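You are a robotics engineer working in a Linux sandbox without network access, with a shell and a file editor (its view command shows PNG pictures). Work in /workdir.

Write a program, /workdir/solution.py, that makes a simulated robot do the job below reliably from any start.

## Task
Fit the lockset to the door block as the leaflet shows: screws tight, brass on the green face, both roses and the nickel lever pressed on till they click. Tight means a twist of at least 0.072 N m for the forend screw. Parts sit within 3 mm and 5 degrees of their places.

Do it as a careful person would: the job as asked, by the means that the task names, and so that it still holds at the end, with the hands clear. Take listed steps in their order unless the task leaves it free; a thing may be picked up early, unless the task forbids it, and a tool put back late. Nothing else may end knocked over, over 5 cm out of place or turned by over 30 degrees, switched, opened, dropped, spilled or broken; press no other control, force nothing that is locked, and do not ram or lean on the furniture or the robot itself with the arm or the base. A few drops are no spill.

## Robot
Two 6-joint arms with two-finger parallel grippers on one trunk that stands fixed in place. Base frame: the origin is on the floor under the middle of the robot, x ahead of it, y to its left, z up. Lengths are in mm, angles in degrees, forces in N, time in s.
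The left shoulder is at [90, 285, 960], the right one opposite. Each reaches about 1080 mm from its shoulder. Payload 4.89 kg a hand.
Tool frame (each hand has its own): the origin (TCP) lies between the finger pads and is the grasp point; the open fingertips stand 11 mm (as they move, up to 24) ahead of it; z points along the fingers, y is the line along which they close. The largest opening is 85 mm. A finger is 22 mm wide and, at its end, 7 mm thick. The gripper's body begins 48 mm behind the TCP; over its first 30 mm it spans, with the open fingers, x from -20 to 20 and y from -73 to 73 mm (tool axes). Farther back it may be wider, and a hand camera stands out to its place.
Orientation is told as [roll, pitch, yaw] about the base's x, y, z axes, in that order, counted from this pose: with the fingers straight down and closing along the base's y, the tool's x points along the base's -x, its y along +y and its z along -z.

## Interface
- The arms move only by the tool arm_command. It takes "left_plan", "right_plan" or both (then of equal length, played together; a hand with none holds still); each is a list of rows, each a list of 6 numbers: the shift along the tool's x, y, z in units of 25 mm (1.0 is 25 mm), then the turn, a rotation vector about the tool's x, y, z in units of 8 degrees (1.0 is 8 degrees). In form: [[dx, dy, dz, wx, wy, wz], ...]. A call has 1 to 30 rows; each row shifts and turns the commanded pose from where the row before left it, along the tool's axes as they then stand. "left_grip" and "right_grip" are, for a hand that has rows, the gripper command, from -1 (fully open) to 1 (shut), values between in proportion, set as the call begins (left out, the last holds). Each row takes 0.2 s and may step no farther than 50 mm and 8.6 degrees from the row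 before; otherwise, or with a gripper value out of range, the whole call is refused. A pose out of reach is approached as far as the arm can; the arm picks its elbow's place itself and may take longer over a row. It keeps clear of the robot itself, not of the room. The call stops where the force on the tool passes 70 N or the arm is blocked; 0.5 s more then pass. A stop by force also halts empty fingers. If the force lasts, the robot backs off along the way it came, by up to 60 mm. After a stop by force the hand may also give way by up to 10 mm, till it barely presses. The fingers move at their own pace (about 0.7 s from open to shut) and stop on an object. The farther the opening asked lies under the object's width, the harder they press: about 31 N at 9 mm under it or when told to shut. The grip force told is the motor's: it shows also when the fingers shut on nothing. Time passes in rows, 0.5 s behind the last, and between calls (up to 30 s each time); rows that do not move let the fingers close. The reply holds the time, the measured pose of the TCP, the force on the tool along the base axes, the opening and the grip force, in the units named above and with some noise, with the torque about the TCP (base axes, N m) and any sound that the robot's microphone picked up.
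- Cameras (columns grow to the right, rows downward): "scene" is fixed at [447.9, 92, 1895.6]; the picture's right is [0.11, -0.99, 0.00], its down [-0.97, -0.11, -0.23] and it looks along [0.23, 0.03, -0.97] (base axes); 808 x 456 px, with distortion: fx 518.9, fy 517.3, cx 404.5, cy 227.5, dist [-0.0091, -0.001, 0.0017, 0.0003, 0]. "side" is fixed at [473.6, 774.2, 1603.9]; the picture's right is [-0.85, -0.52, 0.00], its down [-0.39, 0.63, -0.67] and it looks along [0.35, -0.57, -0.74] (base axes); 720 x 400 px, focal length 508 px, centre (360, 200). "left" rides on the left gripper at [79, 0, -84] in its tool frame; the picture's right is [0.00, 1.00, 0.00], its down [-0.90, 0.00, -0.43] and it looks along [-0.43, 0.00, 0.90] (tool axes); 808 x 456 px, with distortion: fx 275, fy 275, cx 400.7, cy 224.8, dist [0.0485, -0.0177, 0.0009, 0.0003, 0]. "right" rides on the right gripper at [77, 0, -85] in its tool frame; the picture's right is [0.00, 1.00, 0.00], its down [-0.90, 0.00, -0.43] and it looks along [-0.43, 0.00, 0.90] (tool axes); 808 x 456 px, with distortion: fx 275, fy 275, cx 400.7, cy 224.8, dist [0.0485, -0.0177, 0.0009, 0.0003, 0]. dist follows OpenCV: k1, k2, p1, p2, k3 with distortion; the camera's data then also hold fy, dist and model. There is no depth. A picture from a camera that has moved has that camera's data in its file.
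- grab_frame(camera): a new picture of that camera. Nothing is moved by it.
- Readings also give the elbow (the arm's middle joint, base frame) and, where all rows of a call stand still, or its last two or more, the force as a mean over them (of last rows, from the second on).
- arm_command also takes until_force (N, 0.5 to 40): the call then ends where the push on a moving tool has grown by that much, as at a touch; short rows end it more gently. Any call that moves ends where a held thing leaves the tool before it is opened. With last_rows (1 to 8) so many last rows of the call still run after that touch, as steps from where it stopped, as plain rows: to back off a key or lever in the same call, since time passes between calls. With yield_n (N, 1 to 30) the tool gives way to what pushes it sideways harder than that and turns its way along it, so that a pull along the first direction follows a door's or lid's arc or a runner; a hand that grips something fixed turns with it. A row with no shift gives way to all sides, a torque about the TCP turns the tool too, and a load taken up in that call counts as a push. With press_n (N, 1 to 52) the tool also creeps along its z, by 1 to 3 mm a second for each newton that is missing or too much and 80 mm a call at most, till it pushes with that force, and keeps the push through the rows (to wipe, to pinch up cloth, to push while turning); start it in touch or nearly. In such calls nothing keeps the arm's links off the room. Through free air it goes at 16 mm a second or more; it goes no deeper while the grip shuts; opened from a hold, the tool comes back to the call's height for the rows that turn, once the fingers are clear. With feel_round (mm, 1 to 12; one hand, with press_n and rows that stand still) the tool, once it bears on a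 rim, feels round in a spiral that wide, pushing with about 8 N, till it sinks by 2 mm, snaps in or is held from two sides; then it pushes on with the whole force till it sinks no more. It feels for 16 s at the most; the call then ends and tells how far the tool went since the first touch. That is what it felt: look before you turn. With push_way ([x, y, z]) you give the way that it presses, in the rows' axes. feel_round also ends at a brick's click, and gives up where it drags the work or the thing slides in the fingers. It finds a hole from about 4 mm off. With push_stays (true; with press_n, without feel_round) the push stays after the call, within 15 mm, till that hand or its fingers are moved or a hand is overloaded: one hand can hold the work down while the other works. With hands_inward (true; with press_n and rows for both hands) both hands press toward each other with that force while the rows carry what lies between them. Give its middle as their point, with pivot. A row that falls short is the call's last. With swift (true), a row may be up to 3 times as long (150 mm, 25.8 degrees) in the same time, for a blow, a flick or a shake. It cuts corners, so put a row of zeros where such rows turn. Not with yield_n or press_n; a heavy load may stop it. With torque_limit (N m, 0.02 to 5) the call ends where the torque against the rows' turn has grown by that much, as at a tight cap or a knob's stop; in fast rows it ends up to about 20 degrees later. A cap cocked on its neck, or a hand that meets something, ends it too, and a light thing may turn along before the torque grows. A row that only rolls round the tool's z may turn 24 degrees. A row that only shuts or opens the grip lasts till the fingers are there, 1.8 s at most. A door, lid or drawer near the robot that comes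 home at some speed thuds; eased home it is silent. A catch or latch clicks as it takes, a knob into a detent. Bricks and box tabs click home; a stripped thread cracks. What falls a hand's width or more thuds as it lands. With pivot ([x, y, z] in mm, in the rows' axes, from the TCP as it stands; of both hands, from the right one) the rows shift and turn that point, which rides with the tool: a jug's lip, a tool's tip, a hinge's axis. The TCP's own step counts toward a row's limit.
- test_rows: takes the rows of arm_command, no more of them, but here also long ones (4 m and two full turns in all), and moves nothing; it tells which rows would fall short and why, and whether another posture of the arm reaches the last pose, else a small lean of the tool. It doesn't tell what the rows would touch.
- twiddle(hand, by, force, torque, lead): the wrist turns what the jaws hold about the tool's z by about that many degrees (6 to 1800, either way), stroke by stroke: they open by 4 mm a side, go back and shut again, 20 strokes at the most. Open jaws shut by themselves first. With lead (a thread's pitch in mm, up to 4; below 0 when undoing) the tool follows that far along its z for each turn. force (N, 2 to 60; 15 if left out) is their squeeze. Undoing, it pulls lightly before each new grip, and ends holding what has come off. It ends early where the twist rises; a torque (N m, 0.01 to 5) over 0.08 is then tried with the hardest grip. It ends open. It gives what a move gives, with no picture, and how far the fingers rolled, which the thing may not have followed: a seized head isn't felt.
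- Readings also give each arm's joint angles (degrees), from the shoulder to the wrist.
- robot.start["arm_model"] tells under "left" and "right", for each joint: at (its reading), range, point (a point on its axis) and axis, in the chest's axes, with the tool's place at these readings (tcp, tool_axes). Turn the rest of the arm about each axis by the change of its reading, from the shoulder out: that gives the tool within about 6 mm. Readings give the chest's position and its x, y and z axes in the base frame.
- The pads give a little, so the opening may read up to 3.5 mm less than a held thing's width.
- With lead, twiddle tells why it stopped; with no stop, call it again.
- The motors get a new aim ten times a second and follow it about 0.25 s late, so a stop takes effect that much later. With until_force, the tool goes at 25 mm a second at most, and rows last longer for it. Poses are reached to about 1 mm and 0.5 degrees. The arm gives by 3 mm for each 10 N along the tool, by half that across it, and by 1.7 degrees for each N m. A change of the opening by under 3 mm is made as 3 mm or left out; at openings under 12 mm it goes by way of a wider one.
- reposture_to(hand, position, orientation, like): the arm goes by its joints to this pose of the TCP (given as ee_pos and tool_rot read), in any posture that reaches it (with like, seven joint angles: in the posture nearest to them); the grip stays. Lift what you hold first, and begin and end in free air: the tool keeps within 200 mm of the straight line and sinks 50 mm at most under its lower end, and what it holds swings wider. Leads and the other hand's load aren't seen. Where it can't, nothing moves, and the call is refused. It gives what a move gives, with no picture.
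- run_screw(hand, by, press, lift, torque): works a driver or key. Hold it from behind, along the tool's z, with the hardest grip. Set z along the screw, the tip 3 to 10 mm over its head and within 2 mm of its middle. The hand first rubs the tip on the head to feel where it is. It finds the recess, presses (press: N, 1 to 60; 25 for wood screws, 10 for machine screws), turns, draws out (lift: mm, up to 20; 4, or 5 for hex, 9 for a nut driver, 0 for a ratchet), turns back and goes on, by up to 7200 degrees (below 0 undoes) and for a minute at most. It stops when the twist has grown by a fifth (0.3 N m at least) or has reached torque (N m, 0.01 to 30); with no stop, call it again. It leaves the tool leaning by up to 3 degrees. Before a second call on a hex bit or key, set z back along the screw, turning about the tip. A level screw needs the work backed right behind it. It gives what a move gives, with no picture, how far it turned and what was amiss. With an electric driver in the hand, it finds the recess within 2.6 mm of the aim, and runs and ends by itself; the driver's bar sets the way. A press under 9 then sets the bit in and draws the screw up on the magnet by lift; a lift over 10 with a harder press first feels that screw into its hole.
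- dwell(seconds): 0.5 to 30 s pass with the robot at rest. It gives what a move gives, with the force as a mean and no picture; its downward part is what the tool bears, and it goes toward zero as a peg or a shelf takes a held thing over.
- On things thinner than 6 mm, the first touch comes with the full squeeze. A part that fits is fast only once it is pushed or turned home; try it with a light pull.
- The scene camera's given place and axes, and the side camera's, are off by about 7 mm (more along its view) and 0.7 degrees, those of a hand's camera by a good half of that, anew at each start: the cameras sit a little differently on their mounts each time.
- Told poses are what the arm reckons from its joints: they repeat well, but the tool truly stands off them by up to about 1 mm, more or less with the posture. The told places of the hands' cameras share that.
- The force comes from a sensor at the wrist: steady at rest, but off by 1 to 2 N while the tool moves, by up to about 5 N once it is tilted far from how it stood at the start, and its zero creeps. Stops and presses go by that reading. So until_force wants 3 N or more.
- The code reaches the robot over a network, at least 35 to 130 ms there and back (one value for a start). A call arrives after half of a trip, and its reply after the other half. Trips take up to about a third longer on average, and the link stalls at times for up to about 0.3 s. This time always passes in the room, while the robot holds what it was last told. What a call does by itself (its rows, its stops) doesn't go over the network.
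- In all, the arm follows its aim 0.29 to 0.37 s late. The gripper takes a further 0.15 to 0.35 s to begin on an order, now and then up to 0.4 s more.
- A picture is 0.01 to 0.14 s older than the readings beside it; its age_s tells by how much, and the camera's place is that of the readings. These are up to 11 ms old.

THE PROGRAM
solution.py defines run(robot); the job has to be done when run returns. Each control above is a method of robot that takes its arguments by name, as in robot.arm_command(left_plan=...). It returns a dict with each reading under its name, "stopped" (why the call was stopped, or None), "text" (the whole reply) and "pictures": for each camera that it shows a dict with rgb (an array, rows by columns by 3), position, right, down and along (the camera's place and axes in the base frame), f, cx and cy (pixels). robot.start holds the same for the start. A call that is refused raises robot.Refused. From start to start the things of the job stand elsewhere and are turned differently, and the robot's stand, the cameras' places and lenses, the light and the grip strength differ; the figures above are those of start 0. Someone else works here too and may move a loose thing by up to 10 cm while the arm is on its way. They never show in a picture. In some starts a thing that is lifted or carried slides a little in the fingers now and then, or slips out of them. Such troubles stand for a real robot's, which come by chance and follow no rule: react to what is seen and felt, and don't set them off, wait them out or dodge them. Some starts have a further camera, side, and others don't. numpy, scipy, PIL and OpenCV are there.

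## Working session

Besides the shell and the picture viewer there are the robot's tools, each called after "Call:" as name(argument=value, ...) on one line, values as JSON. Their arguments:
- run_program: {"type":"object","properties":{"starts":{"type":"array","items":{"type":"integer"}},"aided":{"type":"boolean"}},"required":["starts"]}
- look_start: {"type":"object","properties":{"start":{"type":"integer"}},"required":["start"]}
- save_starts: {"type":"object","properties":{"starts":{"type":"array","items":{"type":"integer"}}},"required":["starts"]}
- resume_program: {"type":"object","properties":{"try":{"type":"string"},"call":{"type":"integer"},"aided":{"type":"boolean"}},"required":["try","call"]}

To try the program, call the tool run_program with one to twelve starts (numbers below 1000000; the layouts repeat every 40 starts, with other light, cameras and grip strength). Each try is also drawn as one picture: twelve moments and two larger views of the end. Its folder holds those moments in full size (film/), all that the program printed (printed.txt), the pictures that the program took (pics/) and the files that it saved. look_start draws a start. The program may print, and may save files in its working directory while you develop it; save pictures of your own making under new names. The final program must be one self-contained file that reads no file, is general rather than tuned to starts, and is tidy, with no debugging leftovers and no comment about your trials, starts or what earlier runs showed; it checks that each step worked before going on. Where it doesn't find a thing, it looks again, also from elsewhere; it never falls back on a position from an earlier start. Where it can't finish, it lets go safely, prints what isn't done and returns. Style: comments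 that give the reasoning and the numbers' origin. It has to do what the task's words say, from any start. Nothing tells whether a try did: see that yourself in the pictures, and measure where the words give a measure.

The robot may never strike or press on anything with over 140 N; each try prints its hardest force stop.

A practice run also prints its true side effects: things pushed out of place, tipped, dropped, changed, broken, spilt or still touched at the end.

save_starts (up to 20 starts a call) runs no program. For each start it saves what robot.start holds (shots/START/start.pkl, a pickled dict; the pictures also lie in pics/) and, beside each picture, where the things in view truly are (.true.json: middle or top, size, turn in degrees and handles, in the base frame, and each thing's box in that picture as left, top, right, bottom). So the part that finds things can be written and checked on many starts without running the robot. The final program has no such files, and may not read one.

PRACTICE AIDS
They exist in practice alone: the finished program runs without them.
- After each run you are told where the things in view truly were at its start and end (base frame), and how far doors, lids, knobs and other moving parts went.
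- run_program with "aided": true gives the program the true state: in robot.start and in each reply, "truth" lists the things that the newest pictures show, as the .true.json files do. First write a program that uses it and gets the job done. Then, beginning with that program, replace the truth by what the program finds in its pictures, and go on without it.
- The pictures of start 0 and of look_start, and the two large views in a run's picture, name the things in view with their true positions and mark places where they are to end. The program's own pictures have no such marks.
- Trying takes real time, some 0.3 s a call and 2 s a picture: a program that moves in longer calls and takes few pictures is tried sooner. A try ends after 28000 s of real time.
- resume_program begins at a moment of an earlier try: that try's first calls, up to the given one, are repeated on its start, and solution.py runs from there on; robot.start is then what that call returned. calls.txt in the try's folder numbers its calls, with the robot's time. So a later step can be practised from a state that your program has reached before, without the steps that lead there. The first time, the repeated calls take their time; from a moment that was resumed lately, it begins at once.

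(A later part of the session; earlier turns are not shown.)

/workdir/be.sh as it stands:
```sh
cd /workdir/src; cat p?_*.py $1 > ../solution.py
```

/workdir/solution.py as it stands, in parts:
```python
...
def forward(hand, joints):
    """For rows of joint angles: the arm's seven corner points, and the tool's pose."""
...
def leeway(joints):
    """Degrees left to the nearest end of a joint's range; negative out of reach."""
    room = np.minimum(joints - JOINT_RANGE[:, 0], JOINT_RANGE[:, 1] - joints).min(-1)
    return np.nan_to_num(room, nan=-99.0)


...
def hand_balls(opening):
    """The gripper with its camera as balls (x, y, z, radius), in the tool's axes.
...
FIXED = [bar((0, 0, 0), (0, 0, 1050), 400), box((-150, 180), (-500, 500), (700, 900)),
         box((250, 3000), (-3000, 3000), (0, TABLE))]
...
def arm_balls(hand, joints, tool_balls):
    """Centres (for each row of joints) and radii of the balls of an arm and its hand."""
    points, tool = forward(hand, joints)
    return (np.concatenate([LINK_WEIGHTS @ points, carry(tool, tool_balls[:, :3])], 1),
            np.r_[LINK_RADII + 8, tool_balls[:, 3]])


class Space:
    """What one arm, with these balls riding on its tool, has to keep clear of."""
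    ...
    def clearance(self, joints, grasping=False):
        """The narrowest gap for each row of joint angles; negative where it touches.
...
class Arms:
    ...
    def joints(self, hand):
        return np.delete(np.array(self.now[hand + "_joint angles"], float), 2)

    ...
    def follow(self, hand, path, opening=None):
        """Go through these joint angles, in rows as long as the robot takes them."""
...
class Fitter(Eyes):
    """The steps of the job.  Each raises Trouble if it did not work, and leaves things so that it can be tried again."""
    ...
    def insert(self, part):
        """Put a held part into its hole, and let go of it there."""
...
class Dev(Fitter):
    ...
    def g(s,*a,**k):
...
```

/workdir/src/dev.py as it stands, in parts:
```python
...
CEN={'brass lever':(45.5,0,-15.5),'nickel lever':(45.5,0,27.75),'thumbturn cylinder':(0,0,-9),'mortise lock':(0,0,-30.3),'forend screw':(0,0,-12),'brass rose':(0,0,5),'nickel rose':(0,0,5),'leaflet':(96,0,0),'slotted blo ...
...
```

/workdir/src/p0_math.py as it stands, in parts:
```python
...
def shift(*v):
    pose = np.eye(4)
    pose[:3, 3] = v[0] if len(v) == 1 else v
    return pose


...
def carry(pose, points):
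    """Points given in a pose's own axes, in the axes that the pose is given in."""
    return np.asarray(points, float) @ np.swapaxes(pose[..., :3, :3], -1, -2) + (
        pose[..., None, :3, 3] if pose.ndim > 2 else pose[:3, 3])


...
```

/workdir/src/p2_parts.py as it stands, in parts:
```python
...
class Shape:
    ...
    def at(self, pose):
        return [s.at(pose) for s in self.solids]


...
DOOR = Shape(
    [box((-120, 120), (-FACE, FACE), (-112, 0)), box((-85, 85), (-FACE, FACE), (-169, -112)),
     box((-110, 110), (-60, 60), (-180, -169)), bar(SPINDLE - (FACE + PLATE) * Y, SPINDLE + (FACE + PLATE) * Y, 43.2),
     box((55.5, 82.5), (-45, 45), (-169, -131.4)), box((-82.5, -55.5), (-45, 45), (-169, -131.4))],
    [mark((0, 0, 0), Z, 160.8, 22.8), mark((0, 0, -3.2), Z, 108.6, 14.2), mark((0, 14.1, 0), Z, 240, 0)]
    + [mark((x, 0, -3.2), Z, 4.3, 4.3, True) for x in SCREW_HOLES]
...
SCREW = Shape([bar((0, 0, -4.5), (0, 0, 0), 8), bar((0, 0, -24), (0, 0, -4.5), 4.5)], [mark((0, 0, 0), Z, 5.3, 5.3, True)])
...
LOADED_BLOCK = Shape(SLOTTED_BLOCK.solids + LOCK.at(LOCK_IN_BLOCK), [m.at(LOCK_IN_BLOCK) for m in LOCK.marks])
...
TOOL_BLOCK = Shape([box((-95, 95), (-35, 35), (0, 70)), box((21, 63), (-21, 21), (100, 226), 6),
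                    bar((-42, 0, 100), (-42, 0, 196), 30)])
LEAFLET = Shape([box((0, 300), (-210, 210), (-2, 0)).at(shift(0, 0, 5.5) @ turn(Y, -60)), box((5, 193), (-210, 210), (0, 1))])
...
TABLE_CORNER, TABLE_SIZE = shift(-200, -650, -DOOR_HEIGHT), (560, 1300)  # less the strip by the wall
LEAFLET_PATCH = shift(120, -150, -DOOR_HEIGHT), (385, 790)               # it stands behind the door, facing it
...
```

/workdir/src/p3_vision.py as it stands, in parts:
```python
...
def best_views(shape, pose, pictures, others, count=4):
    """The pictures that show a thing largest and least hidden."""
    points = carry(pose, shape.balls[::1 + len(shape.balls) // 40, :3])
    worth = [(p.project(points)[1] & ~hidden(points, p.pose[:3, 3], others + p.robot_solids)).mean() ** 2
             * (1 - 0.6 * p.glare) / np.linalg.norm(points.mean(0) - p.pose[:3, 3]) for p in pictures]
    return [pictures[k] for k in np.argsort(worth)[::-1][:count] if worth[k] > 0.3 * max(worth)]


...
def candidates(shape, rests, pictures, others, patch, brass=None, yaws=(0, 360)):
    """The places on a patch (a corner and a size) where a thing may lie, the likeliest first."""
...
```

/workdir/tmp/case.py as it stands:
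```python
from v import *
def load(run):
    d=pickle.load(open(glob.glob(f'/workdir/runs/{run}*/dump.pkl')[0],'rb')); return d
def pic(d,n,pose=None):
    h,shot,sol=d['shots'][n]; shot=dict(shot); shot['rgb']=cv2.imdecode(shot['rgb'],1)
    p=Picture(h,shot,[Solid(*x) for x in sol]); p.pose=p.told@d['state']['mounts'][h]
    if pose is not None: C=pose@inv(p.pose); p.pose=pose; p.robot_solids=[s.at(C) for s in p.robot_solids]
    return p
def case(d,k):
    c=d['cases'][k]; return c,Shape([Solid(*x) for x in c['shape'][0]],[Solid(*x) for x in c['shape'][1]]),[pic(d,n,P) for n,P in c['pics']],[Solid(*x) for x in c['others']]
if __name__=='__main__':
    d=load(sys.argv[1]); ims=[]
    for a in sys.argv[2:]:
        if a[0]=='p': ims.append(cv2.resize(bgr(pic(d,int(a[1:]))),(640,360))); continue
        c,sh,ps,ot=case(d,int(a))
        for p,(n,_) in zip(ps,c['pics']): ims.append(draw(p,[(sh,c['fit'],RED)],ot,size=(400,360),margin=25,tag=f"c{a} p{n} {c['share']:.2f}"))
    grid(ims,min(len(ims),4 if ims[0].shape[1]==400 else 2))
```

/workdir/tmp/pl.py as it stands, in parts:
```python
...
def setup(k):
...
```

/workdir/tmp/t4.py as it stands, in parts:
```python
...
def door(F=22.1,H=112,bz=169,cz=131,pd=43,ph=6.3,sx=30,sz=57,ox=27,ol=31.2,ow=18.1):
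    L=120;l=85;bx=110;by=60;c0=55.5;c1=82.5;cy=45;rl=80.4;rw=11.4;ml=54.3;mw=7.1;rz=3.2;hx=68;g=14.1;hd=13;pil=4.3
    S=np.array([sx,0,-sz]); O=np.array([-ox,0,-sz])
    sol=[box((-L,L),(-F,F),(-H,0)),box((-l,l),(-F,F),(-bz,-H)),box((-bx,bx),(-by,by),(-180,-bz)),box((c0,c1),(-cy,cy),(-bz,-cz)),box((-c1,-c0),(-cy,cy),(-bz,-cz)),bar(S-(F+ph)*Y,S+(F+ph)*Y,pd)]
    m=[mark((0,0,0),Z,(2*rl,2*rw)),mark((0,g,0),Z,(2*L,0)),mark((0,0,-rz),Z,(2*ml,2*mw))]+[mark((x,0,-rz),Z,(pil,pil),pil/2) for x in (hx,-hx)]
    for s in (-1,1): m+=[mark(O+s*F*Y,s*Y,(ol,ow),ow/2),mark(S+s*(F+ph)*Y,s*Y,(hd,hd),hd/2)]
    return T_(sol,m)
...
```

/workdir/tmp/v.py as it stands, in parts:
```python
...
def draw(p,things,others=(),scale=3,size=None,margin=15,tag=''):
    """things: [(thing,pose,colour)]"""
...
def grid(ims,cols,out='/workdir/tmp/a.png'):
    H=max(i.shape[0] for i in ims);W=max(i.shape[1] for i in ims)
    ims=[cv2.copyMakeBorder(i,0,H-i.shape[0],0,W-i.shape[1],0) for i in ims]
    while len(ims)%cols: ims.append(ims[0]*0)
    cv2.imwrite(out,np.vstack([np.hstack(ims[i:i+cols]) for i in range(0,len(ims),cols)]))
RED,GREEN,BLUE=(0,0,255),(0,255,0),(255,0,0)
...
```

```bash
cd /workdir/tmp; sed -i "s#glob.glob(f'/workdir/runs/{run}\*/dump.pkl')\[0\]#sorted(glob.glob(f'/workdir/runs/{run}*/dump.pkl'))[0]#" case.py; cat > sv.py <<'E'
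from case import *
import pl
ims=[]
for run in sys.argv[2:]:
    k=int(run.split('start')[1])%40; d=load(run); st=d['state']; ps=[pic(d,n) for n in range(16)]; b=pl.setup(k); door=st['door']; t0=time.time()
    ot=DOOR.at(door@shift(0,0,-1)); out=run[4:]
    for p in b.furniture+sorted(b.parts[1:2]+b.parts[3:],key=lambda p:-p.shape.radius):
        patch,yaws=(door@TABLE_CORNER,TABLE_SIZE),(0,360); sh=LOADED_BLOCK if p is b.furniture[2] else p.shape
        if sh is LEAFLET: patch,yaws=(door@LEAFLET_PATCH[0],LEAFLET_PATCH[1]),(-35,35)
        c=candidates(sh,p.rests,ps,ot,patch,p.brass,yaws)
        if sh in (LEAFLET,TOOL_BLOCK): p.pose=c[0].pose if sh is LEAFLET else st['parts'][9][0]
        def err(f):
            P=[q.pose for q in b.parts[1:3]] if sh is SCREW else [p.pose]
            return min(np.linalg.norm((carry(f.pose,sh.middle)-carry(Q,sh.middle))[:2]) for Q in P)
        good=[f for f in c if err(f)<7]; bad=[f for f in c if err(f)>30]
        out+=f" {p.name[:1]+p.name.split()[-1][:2]}:"+(f"{good[0].share*100:.0f}" if good else '--')+'/'+(f"{bad[0].share*100:.0f}" if bad else '-')+(f"e{err(good[0]):.0f}" if good and err(good[0])>3.5 else '')+('!' if c and good and c[0] is not good[0] else '')
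        if sh is LEAFLET and d['truths'].get('leaflet'): out+=f"E{np.linalg.norm((carry(p.pose,CEN['leaflet'])-d['truths']['leaflet'][0]['centre'])[:2]):.0f}"
        if bad and bad[0].share>0.5 and p in b.parts:
            for q in best_views(sh,bad[0].pose,ps,ot,2): ims.append(draw(q,[(sh,bad[0].pose,RED)],ot,size=(380,300),margin=25,tag=f'{run} {p.name} {bad[0].share:.2f} n{bad[0].count}'))
        ot+=sh.at(good[0].pose if good else p.pose)
    print(out,f'{time.time()-t0:.0f}s',flush=True)
if ims: grid(ims[:12],4,f'/workdir/tmp/{sys.argv[1]}.png')
E
(python sv.py b1 053_start8 053_start0 053_start23 053_start29 044_start12 044_start14 044_start3 > o1.txt &  python sv.py b2 044_start4 043_start1 043_start2 043_start10 043_start19 037_start2 037_start4  > o2.txt; wait); cat o1.txt o2.txt; python -c "
import cv2,numpy as np,os
a=[cv2.imread(f) for f in ('b1.png','b2.png') if os.path.exists(f)]; cv2.imwrite('a.png',np.vstack(a))"
```

```text
start8 lle:91/-E1 tbl:67/37 sbl:85/35 dbl:86/46 ble:76/47 nle:64/49 tcy:79/34 nro:89/- bro:89/- fsc:79/- 31s
start0 lle:93/71E2 tbl:58/31! sbl:86/- dbl:88/36 ble:82/42 nle:61/37 tcy:79/34 nro:88/- bro:92/- fsc:84/- 26s
start23 lle:92/61E1 tbl:73/32 sbl:82/30 dbl:83/36 ble:78/44 nle:61/37 tcy:73/31 nro:90/- bro:89/- fsc:84/-e5 31s
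start29 lle:94/-E1 tbl:74/37 sbl:84/- dbl:90/45 ble:82/48 nle:51/39e6 tcy:79/35 nro:91/- bro:90/- fsc:81/-e4 27s
start12 lle:97/59E1 tbl:71/34 sbl:87/- dbl:92/41 ble:88/39 nle:53/40e4 tcy:79/- nro:91/- bro:91/- fsc:76/- 26s
start14 lle:95/60E1 tbl:70/33 sbl:85/33 dbl:91/40 ble:78/37 nle:56/49 tcy:74/36 nro:86/- bro:89/- fsc:82/-e4 27s
start3 lle:93/57E1 tbl:70/38 sbl:85/35 dbl:95/46 ble:86/38 nle:59/44 tcy:79/39 nro:91/- bro:90/- fsc:87/- 27s
start4 lle:92/-E2 tbl:75/39 sbl:88/36 dbl:94/51 ble:81/39 nle:59/38 tcy:77/34 nro:89/- bro:86/- fsc:81/- 32s
start1 lle:94/-E5 tbl:70/32 sbl:89/32 dbl:80/35 ble:85/47 nle:70/44 tcy:79/37 nro:88/- bro:86/- fsc:82/- 27s
start2 lle:90/58E1 tbl:53/38! sbl:85/32 dbl:92/44 ble:83/39 nle:60/38 tcy:80/36 nro:87/- bro:84/- fsc:79/43 29s
start10 lle:90/51E1 tbl:72/39 sbl:85/32 dbl:91/43 ble:79/59 nle:57/37 tcy:77/31 nro:90/- bro:88/- fsc:78/- 27s
start19 lle:88/47E2 tbl:74/33 sbl:79/32 dbl:88/40 ble:76/45 nle:60/40 tcy:72/35 nro:84/- bro:83/- fsc:78/-e4 24s
start2 lle:91/40E1 tbl:72/36 sbl:85/36 dbl:89/44 ble:84/41 nle:58/39 tcy:75/35 nro:82/- bro:82/- fsc:80/- 31s
start4 lle:91/57E2 tbl:72/38 sbl:89/35 dbl:94/52 ble:81/39 nle:61/41 tcy:78/38 nro:90/- bro:88/- fsc:79/-e4 27s
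```

View /workdir/tmp/a.png

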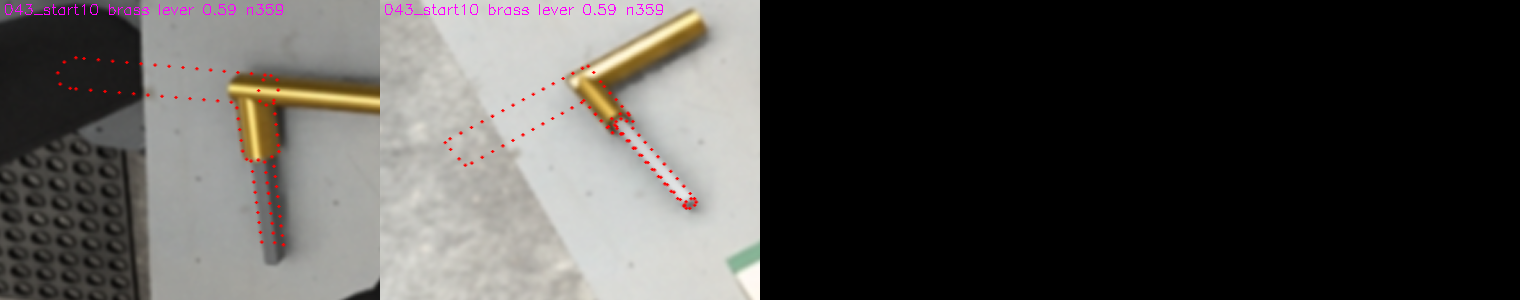

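```bash
cd /workdir; cat > src/e_y.py <<'E'

def run(robot):
    b=Fitter(robot); h='left'
    def q(radial,z,pitch,q5=90,q1=-18):
        up=z-960; q3=math.acos((radial**2+up**2-425**2-392**2)/(2*425*392)); q2=math.atan2(radial,up)-math.atan2(392*math.sin(q3),425+392*math.cos(q3))
        q2,q3=math.degrees(q2),math.degrees(q3); return np.array([q1,q2,q3,q2+q3-pitch,q5,0])
    for radial,pitch,q5,z0 in ((600,-40,90,815),(780,-40,90,815),(700,-40,90,815),(640,45,40,880),(640,0,30,815)):
        top=q(radial,z0+120,pitch,q5); print('--',radial,pitch,q5,top.round(),'forearm pitch',round(top[1]+top[2]-90),leeway(top),forward(h,top)[1][0][:3,2].round(2))
        print(b.follow(h,[b.joints(h),top,q(radial,z0,pitch,q5)],0))
        for z in np.arange(z0,z0-70,-2.5):
            st=b.follow(h,[b.joints(h),q(radial,z,pitch,q5)])
            t=[l for l in b.now['text'].split('\n') if 'leant' in l]
            if t or st:
                j=b.joints(h); P=forward(h,j)[0][0]; c,r=arm_balls(h,j,hand_balls(0)); g=c[0][:,2]-r-720
                print(t,st,'wrist z',(P[3:,2]-720).round(1),'fp',round(j[1]+j[2]-90),'gap',g.min().round(1),g.argmin()); break
        b.follow(h,[b.joints(h),top])
E
sh be.sh e_y.py; python - <<'E'
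import sys; sys.path.insert(0,'/workdir')
from solution import *
def q(radial,z,pitch,q5=90,q1=-18):
        up=z-960; q3=math.acos((radial**2+up**2-425**2-392**2)/(2*425*392)); q2=math.atan2(radial,up)-math.atan2(392*math.sin(q3),425+392*math.cos(q3))
        q2,q3=math.degrees(q2),math.degrees(q3); return np.array([q1,q2,q3,q2+q3-pitch,q5,0])
for radial,pitch,q5,z0 in ((600,-40,90,815),(780,-40,90,815),(700,-40,90,815),(640,45,40,880),(640,0,30,815)):
    j=q(radial,z0,pitch,q5); P,T=forward('left',j); c,r=arm_balls('left',j,hand_balls(0)); g=c[0][:,2]-r-720
    print(j.round(),P[0][3:].round().tolist(),g.min().round(),g.argmin())
E
```

```text
[-18.  65.  82. 187.  90.   0.] [[633.0, 599.0, 815.0], [672.0, 478.0, 815.0], [745.0, 502.0, 879.0], [893.0, 550.0, 694.0]] -50.0 35
[-18.  87.  28. 155.  90.   0.] [[804.0, 654.0, 815.0], [843.0, 534.0, 815.0], [916.0, 557.0, 879.0], [1064.0, 605.0, 694.0]] -50.0 35
[-18.  74.  58. 172.  90.   0.] [[728.0, 630.0, 815.0], [767.0, 509.0, 815.0], [840.0, 533.0, 879.0], [988.0, 581.0, 694.0]] -50.0 35
[-18.  61.  76.  92.  40.   0.] [[671.0, 611.0, 880.0], [710.0, 490.0, 880.0], [777.0, 512.0, 809.0], [730.0, 302.0, 699.0]] -41.0 32
[-18.  68.  73. 141.  30.   0.] [[671.0, 611.0, 815.0], [710.0, 490.0, 815.0], [805.0, 521.0, 815.0], [870.0, 322.0, 694.0]] -55.0 58
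```

```bash
cd /workdir; sed -i 's/in ((600,-40,90,815).*/in ((570,-100,90,815),(790,-100,90,800),(690,-100,90,805),(690,-150,90,805)):/' src/e_y.py; sh be.sh e_y.py; python - <<'E'
import sys; sys.path.insert(0,'/workdir')
from solution import *
def q(radial,z,pitch,q5=90,q1=-18):
        up=z-960; q3=math.acos((radial**2+up**2-425**2-392**2)/(2*425*392)); q2=math.atan2(radial,up)-math.atan2(392*math.sin(q3),425+392*math.cos(q3))
        q2,q3=math.degrees(q2),math.degrees(q3); return np.array([q1,q2,q3,q2+q3-pitch,q5,0])
for radial,pitch,q5,z0 in ((570,-100,90,815),(790,-100,90,800),(690,-100,90,805),(690,-150,90,805)):
    j=q(radial,z0,pitch,q5); P,T=forward('left',j); c,r=arm_balls('left',j,hand_balls(0)); g=c[0][:,2]-r-720
    print(j.round(),P[0][3:].round().tolist(),g.min().round(),g.argmin())
E
sed -i 's/,(690,-150,90,805))/)/' src/e_y.py; sed -i 's/q1=-18/q1=-22/' src/e_y.py; sh be.sh e_y.py
```

```text
[-18.  63.  88. 251.  90.   0.] [[604.0, 589.0, 815.0], [644.0, 469.0, 815.0], [627.0, 463.0, 913.0], [854.0, 537.0, 956.0]] 9.0 23
[-18.  92.  19. 211.  90.   0.] [[813.0, 657.0, 800.0], [853.0, 537.0, 800.0], [836.0, 531.0, 898.0], [1063.0, 605.0, 941.0]] -6.0 23
[-18.  74.  60. 234.  90.   0.] [[718.0, 627.0, 805.0], [758.0, 506.0, 805.0], [741.0, 500.0, 903.0], [968.0, 574.0, 946.0]] -1.0 23
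[-18.  74.  60. 284.  90.   0.] [[718.0, 627.0, 805.0], [758.0, 506.0, 805.0], [675.0, 479.0, 855.0], [790.0, 516.0, 1065.0]] 16.0 23
```

Call:
run_program(starts=[0], aided=true)

```text
start 0: the program ran to its end; ended at 56 s after 35 calls; force stops 0; side effects: none; picture: runs/055_start0/film.png
truly, at the start (base frame, mm): mortise lock middle [842.0, 338.0, 780.0], turned -79.0 degrees; brass lever middle [664.0, 379.0, 729.0], turned 12.0 degrees; thumbturn cylinder middle [620.0, 72.0, 757.0], turned 157.0 degrees; forend screw middle [749.0, -122.0, 723.0], turned -146.0 degrees; forend screw middle [746.0, 236.0, 723.0], turned 109.0 degrees; brass rose middle [661.0, 219.0, 725.0], turned -175.0 degrees; nickel rose middle [882.0, 12.0, 725.0], turned 80.0 degrees; nickel lever middle [690.0, -228.0, 729.0], turned -52.0 degrees; drilled block middle [680.0, -50.0, 729.0], turned -90.0 degrees; electric cross screwdriver middle [918.0, -172.0, 879.0], turned -69.0 degrees
truly, at the end (base frame, mm): mortise lock middle [842.0, 338.0, 780.0], turned -79.0 degrees; brass lever middle [664.0, 379.0, 729.0], turned 12.0 degrees; thumbturn cylinder middle [620.0, 72.0, 757.0], turned 157.0 degrees; forend screw middle [749.0, -122.0, 723.0], turned -146.0 degrees; forend screw middle [746.0, 236.0, 723.0], turned 109.0 degrees; brass rose middle [661.0, 219.0, 725.0], turned -175.0 degrees; nickel rose middle [882.0, 12.0, 725.0], turned 80.0 degrees; nickel lever middle [690.0, -228.0, 729.0], turned -52.0 degrees; drilled block middle [680.0, -50.0, 729.0], turned -90.0 degrees; electric cross screwdriver middle [918.0, -172.0, 879.0], turned -69.0 degrees; leaflet middle [1122.0, 318.0, 853.0], turned -87.0 degrees
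-- 570 -100 90 [-22.  49.  92. 241.  90.   0.] forearm pitch 51 29.36043279353902 [0.91 0.37 0.17]
None
['the left forearm leant on something, up to 6 N'] None wrist z [ 68.1  68.1 166.5 209.8] fp 62 gap -18.3 23
-- 790 -100 90 [-22.  79.  29. 208.  90.   0.] forearm pitch 18 19.00435754554389 [0.91 0.37 0.17]
None
['the left forearm leant on something, up to 5 N'] None wrist z [ 61.4  61.4 159.9 201.9] fp 21 gap -25.0 23
-- 690 -100 90 [-22.  62.  65. 227.  90.   0.] forearm pitch 37 43.34502270358098 [0.91 0.37 0.17]
None
['the left forearm leant on something, up to 12 N'] None wrist z [ 65.9  65.9 164.3 207.2] fp 45 gap -20.6 23
```

```bash
cd /workdir; cat > src/e_y.py <<'E'

def q(radial,z,pitch,q5,q6,q1=-25):
    up=z-960; q3=math.acos((radial**2+up**2-425**2-392**2)/(2*425*392)); q2=math.atan2(radial,up)-math.atan2(392*math.sin(q3),425+392*math.cos(q3))
    q2,q3=math.degrees(q2),math.degrees(q3); return np.array([q1,q2,q3,q2+q3-pitch,q5,q6])
CASES=((700,90,140,0,905),(700,125,90,0,895),(700,150,90,0,860))
def run(robot):
    b=Fitter(robot); h='left'
    for radial,pitch,q5,q6,z0 in CASES:
        top=q(radial,z0+130,pitch,q5,q6)
        print(b.follow(h,[b.joints(h),top,q(radial,z0,pitch,q5,q6)],0))
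        for z in np.arange(z0,z0-70,-2.5):
            st=b.follow(h,[b.joints(h),q(radial,z,pitch,q5,q6)])
            t=[l for l in b.now['text'].split('\n') if 'leant' in l]
            if t or st or abs(b.now['left_contact_force'][2])>9:
                j=b.joints(h); P=forward(h,j)[0][0]; c,r=arm_balls(h,j,hand_balls(0)); g=c[0][:,2]-r-720
                print(t,st,b.now['left_contact_force'],'wrist z',(P[3:,2]-720).round(1),'gap',g.min().round(1),g.argmin()); break
        b.follow(h,[b.joints(h),top])
E
sh be.sh e_y.py; python - <<'E'
import sys; sys.path.insert(0,'/workdir')
from solution import *
for radial,pitch,q5,q6,z0 in CASES+((700,90,140,180,905),(700,90,40,0,905)):
    j=q(radial,z0,pitch,q5,q6); P,T=forward('left',j); c,r=arm_balls('left',j,hand_balls(0)); g=c[0][:,2]-r-720
    print(j.round(),P[0][3:].round().tolist(),g.min().round(),g.argmin(),T[0][:3,0].round(1), Space('left',hand_balls(0),FIXED[:2]).clearance(j))
E
```

```text
[-25.  65.  62.  37. 140.   0.] [[697.0, 709.0, 905.0], [751.0, 594.0, 905.0], [751.0, 594.0, 805.0], [532.0, 697.0, 805.0]] 15.0 68 [-0. -0.  1.] [-0.18066767]
[-25.  66.  61.   2.  90.   0.] [[697.0, 709.0, 895.0], [751.0, 594.0, 895.0], [699.0, 570.0, 813.0], [519.0, 486.0, 952.0]] 22.0 27 [0.5 0.2 0.8] [62.02898865]
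[-25.  69.  60. -20.  90.   0.] [[697.0, 709.0, 860.0], [751.0, 594.0, 860.0], [673.0, 558.0, 810.0], [563.0, 507.0, 1020.0]] 9.0 27 [0.8 0.4 0.5] [27.20079707]
[-25.  65.  62.  37. 140. 180.] [[697.0, 709.0, 905.0], [751.0, 594.0, 905.0], [751.0, 594.0, 805.0], [532.0, 697.0, 805.0]] -32.0 70 [ 0. -0. -1.] [43.70744922]
[-25.  65.  62.  37.  40.   0.] [[697.0, 709.0, 905.0], [751.0, 594.0, 905.0], [751.0, 594.0, 805.0], [688.0, 361.0, 805.0]] 15.0 68 [-0. -0.  1.] [152.87042044]
```

```bash
cd /workdir; sed -i 's/^CASES=.*/CASES=((700,112,90,0,895),(700,150,90,0,860))/' src/e_y.py; sh be.sh e_y.py
```

```text
(no output)
```

Call:
run_program(starts=[0], aided=true)

```text
start 0: the program ran to its end; ended at 48 s after 32 calls; force stops 0; side effects: none; picture: runs/056_start0/film.png
truly, at the start (base frame, mm): mortise lock middle [842.0, 338.0, 780.0], turned -79.0 degrees; brass lever middle [664.0, 379.0, 729.0], turned 12.0 degrees; thumbturn cylinder middle [620.0, 72.0, 757.0], turned 157.0 degrees; forend screw middle [749.0, -122.0, 723.0], turned -146.0 degrees; forend screw middle [746.0, 236.0, 723.0], turned 109.0 degrees; brass rose middle [661.0, 219.0, 725.0], turned -175.0 degrees; nickel rose middle [882.0, 12.0, 725.0], turned 80.0 degrees; nickel lever middle [690.0, -228.0, 729.0], turned -52.0 degrees; drilled block middle [680.0, -50.0, 729.0], turned -90.0 degrees; electric cross screwdriver middle [918.0, -172.0, 879.0], turned -69.0 degrees
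truly, at the end (base frame, mm): mortise lock middle [842.0, 338.0, 780.0], turned -79.0 degrees; brass lever middle [664.0, 379.0, 729.0], turned 12.0 degrees; thumbturn cylinder middle [620.0, 72.0, 757.0], turned 157.0 degrees; forend screw middle [749.0, -122.0, 723.0], turned -146.0 degrees; forend screw middle [746.0, 236.0, 723.0], turned 109.0 degrees; brass rose middle [661.0, 219.0, 725.0], turned -175.0 degrees; nickel rose middle [882.0, 12.0, 725.0], turned 80.0 degrees; nickel lever middle [690.0, -228.0, 729.0], turned -52.0 degrees; drilled block middle [680.0, -50.0, 729.0], turned -90.0 degrees; electric cross screwdriver middle [918.0, -172.0, 879.0], turned -69.0 degrees
None
['the left wrist leant on something, up to 15 N'] None [0.9, 0.5, 0.5] wrist z [141.9 141.9  49.2 139.4] gap -15.5 27
None
['the left wrist leant on something, up to 13 N'] None [1.8, 0.7, 0.4] wrist z [110.5 110.5  60.8 270.8] gap -20.6 27
```

```bash
cd /workdir; wc -l src/*.py; cat be.sh; ls
```

```text
   105 src/dev.py
     1 src/e_0.py
    29 src/e_1.py
    17 src/e_10.py
    21 src/e_11.py
    12 src/e_1b.py
     7 src/e_2.py
    15 src/e_3.py
     7 src/e_4.py
    20 src/e_5.py
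     7 src/e_6.py
    15 src/e_7.py
    17 src/e_8.py
     9 src/e_9.py
    46 src/e_d.py
    26 src/e_t.py
    58 src/e_x.py
    17 src/e_y.py
   155 src/p0_math.py
   134 src/p1_arm.py
   258 src/p2_parts.py
   476 src/p3_vision.py
   187 src/p4_motion.py
   307 src/p5_plan.py
   318 src/p6_eyes.py
   474 src/p7_job.py
  2738 total
cd /workdir/src; cat p?_*.py $1 > ../solution.py
be.sh
build_e.sh
dev
lg
log.txt
pics
res.sh
runs
shots
solution.py
src
src_bak4
src_bak5
src_bak6
start0
tmp
```

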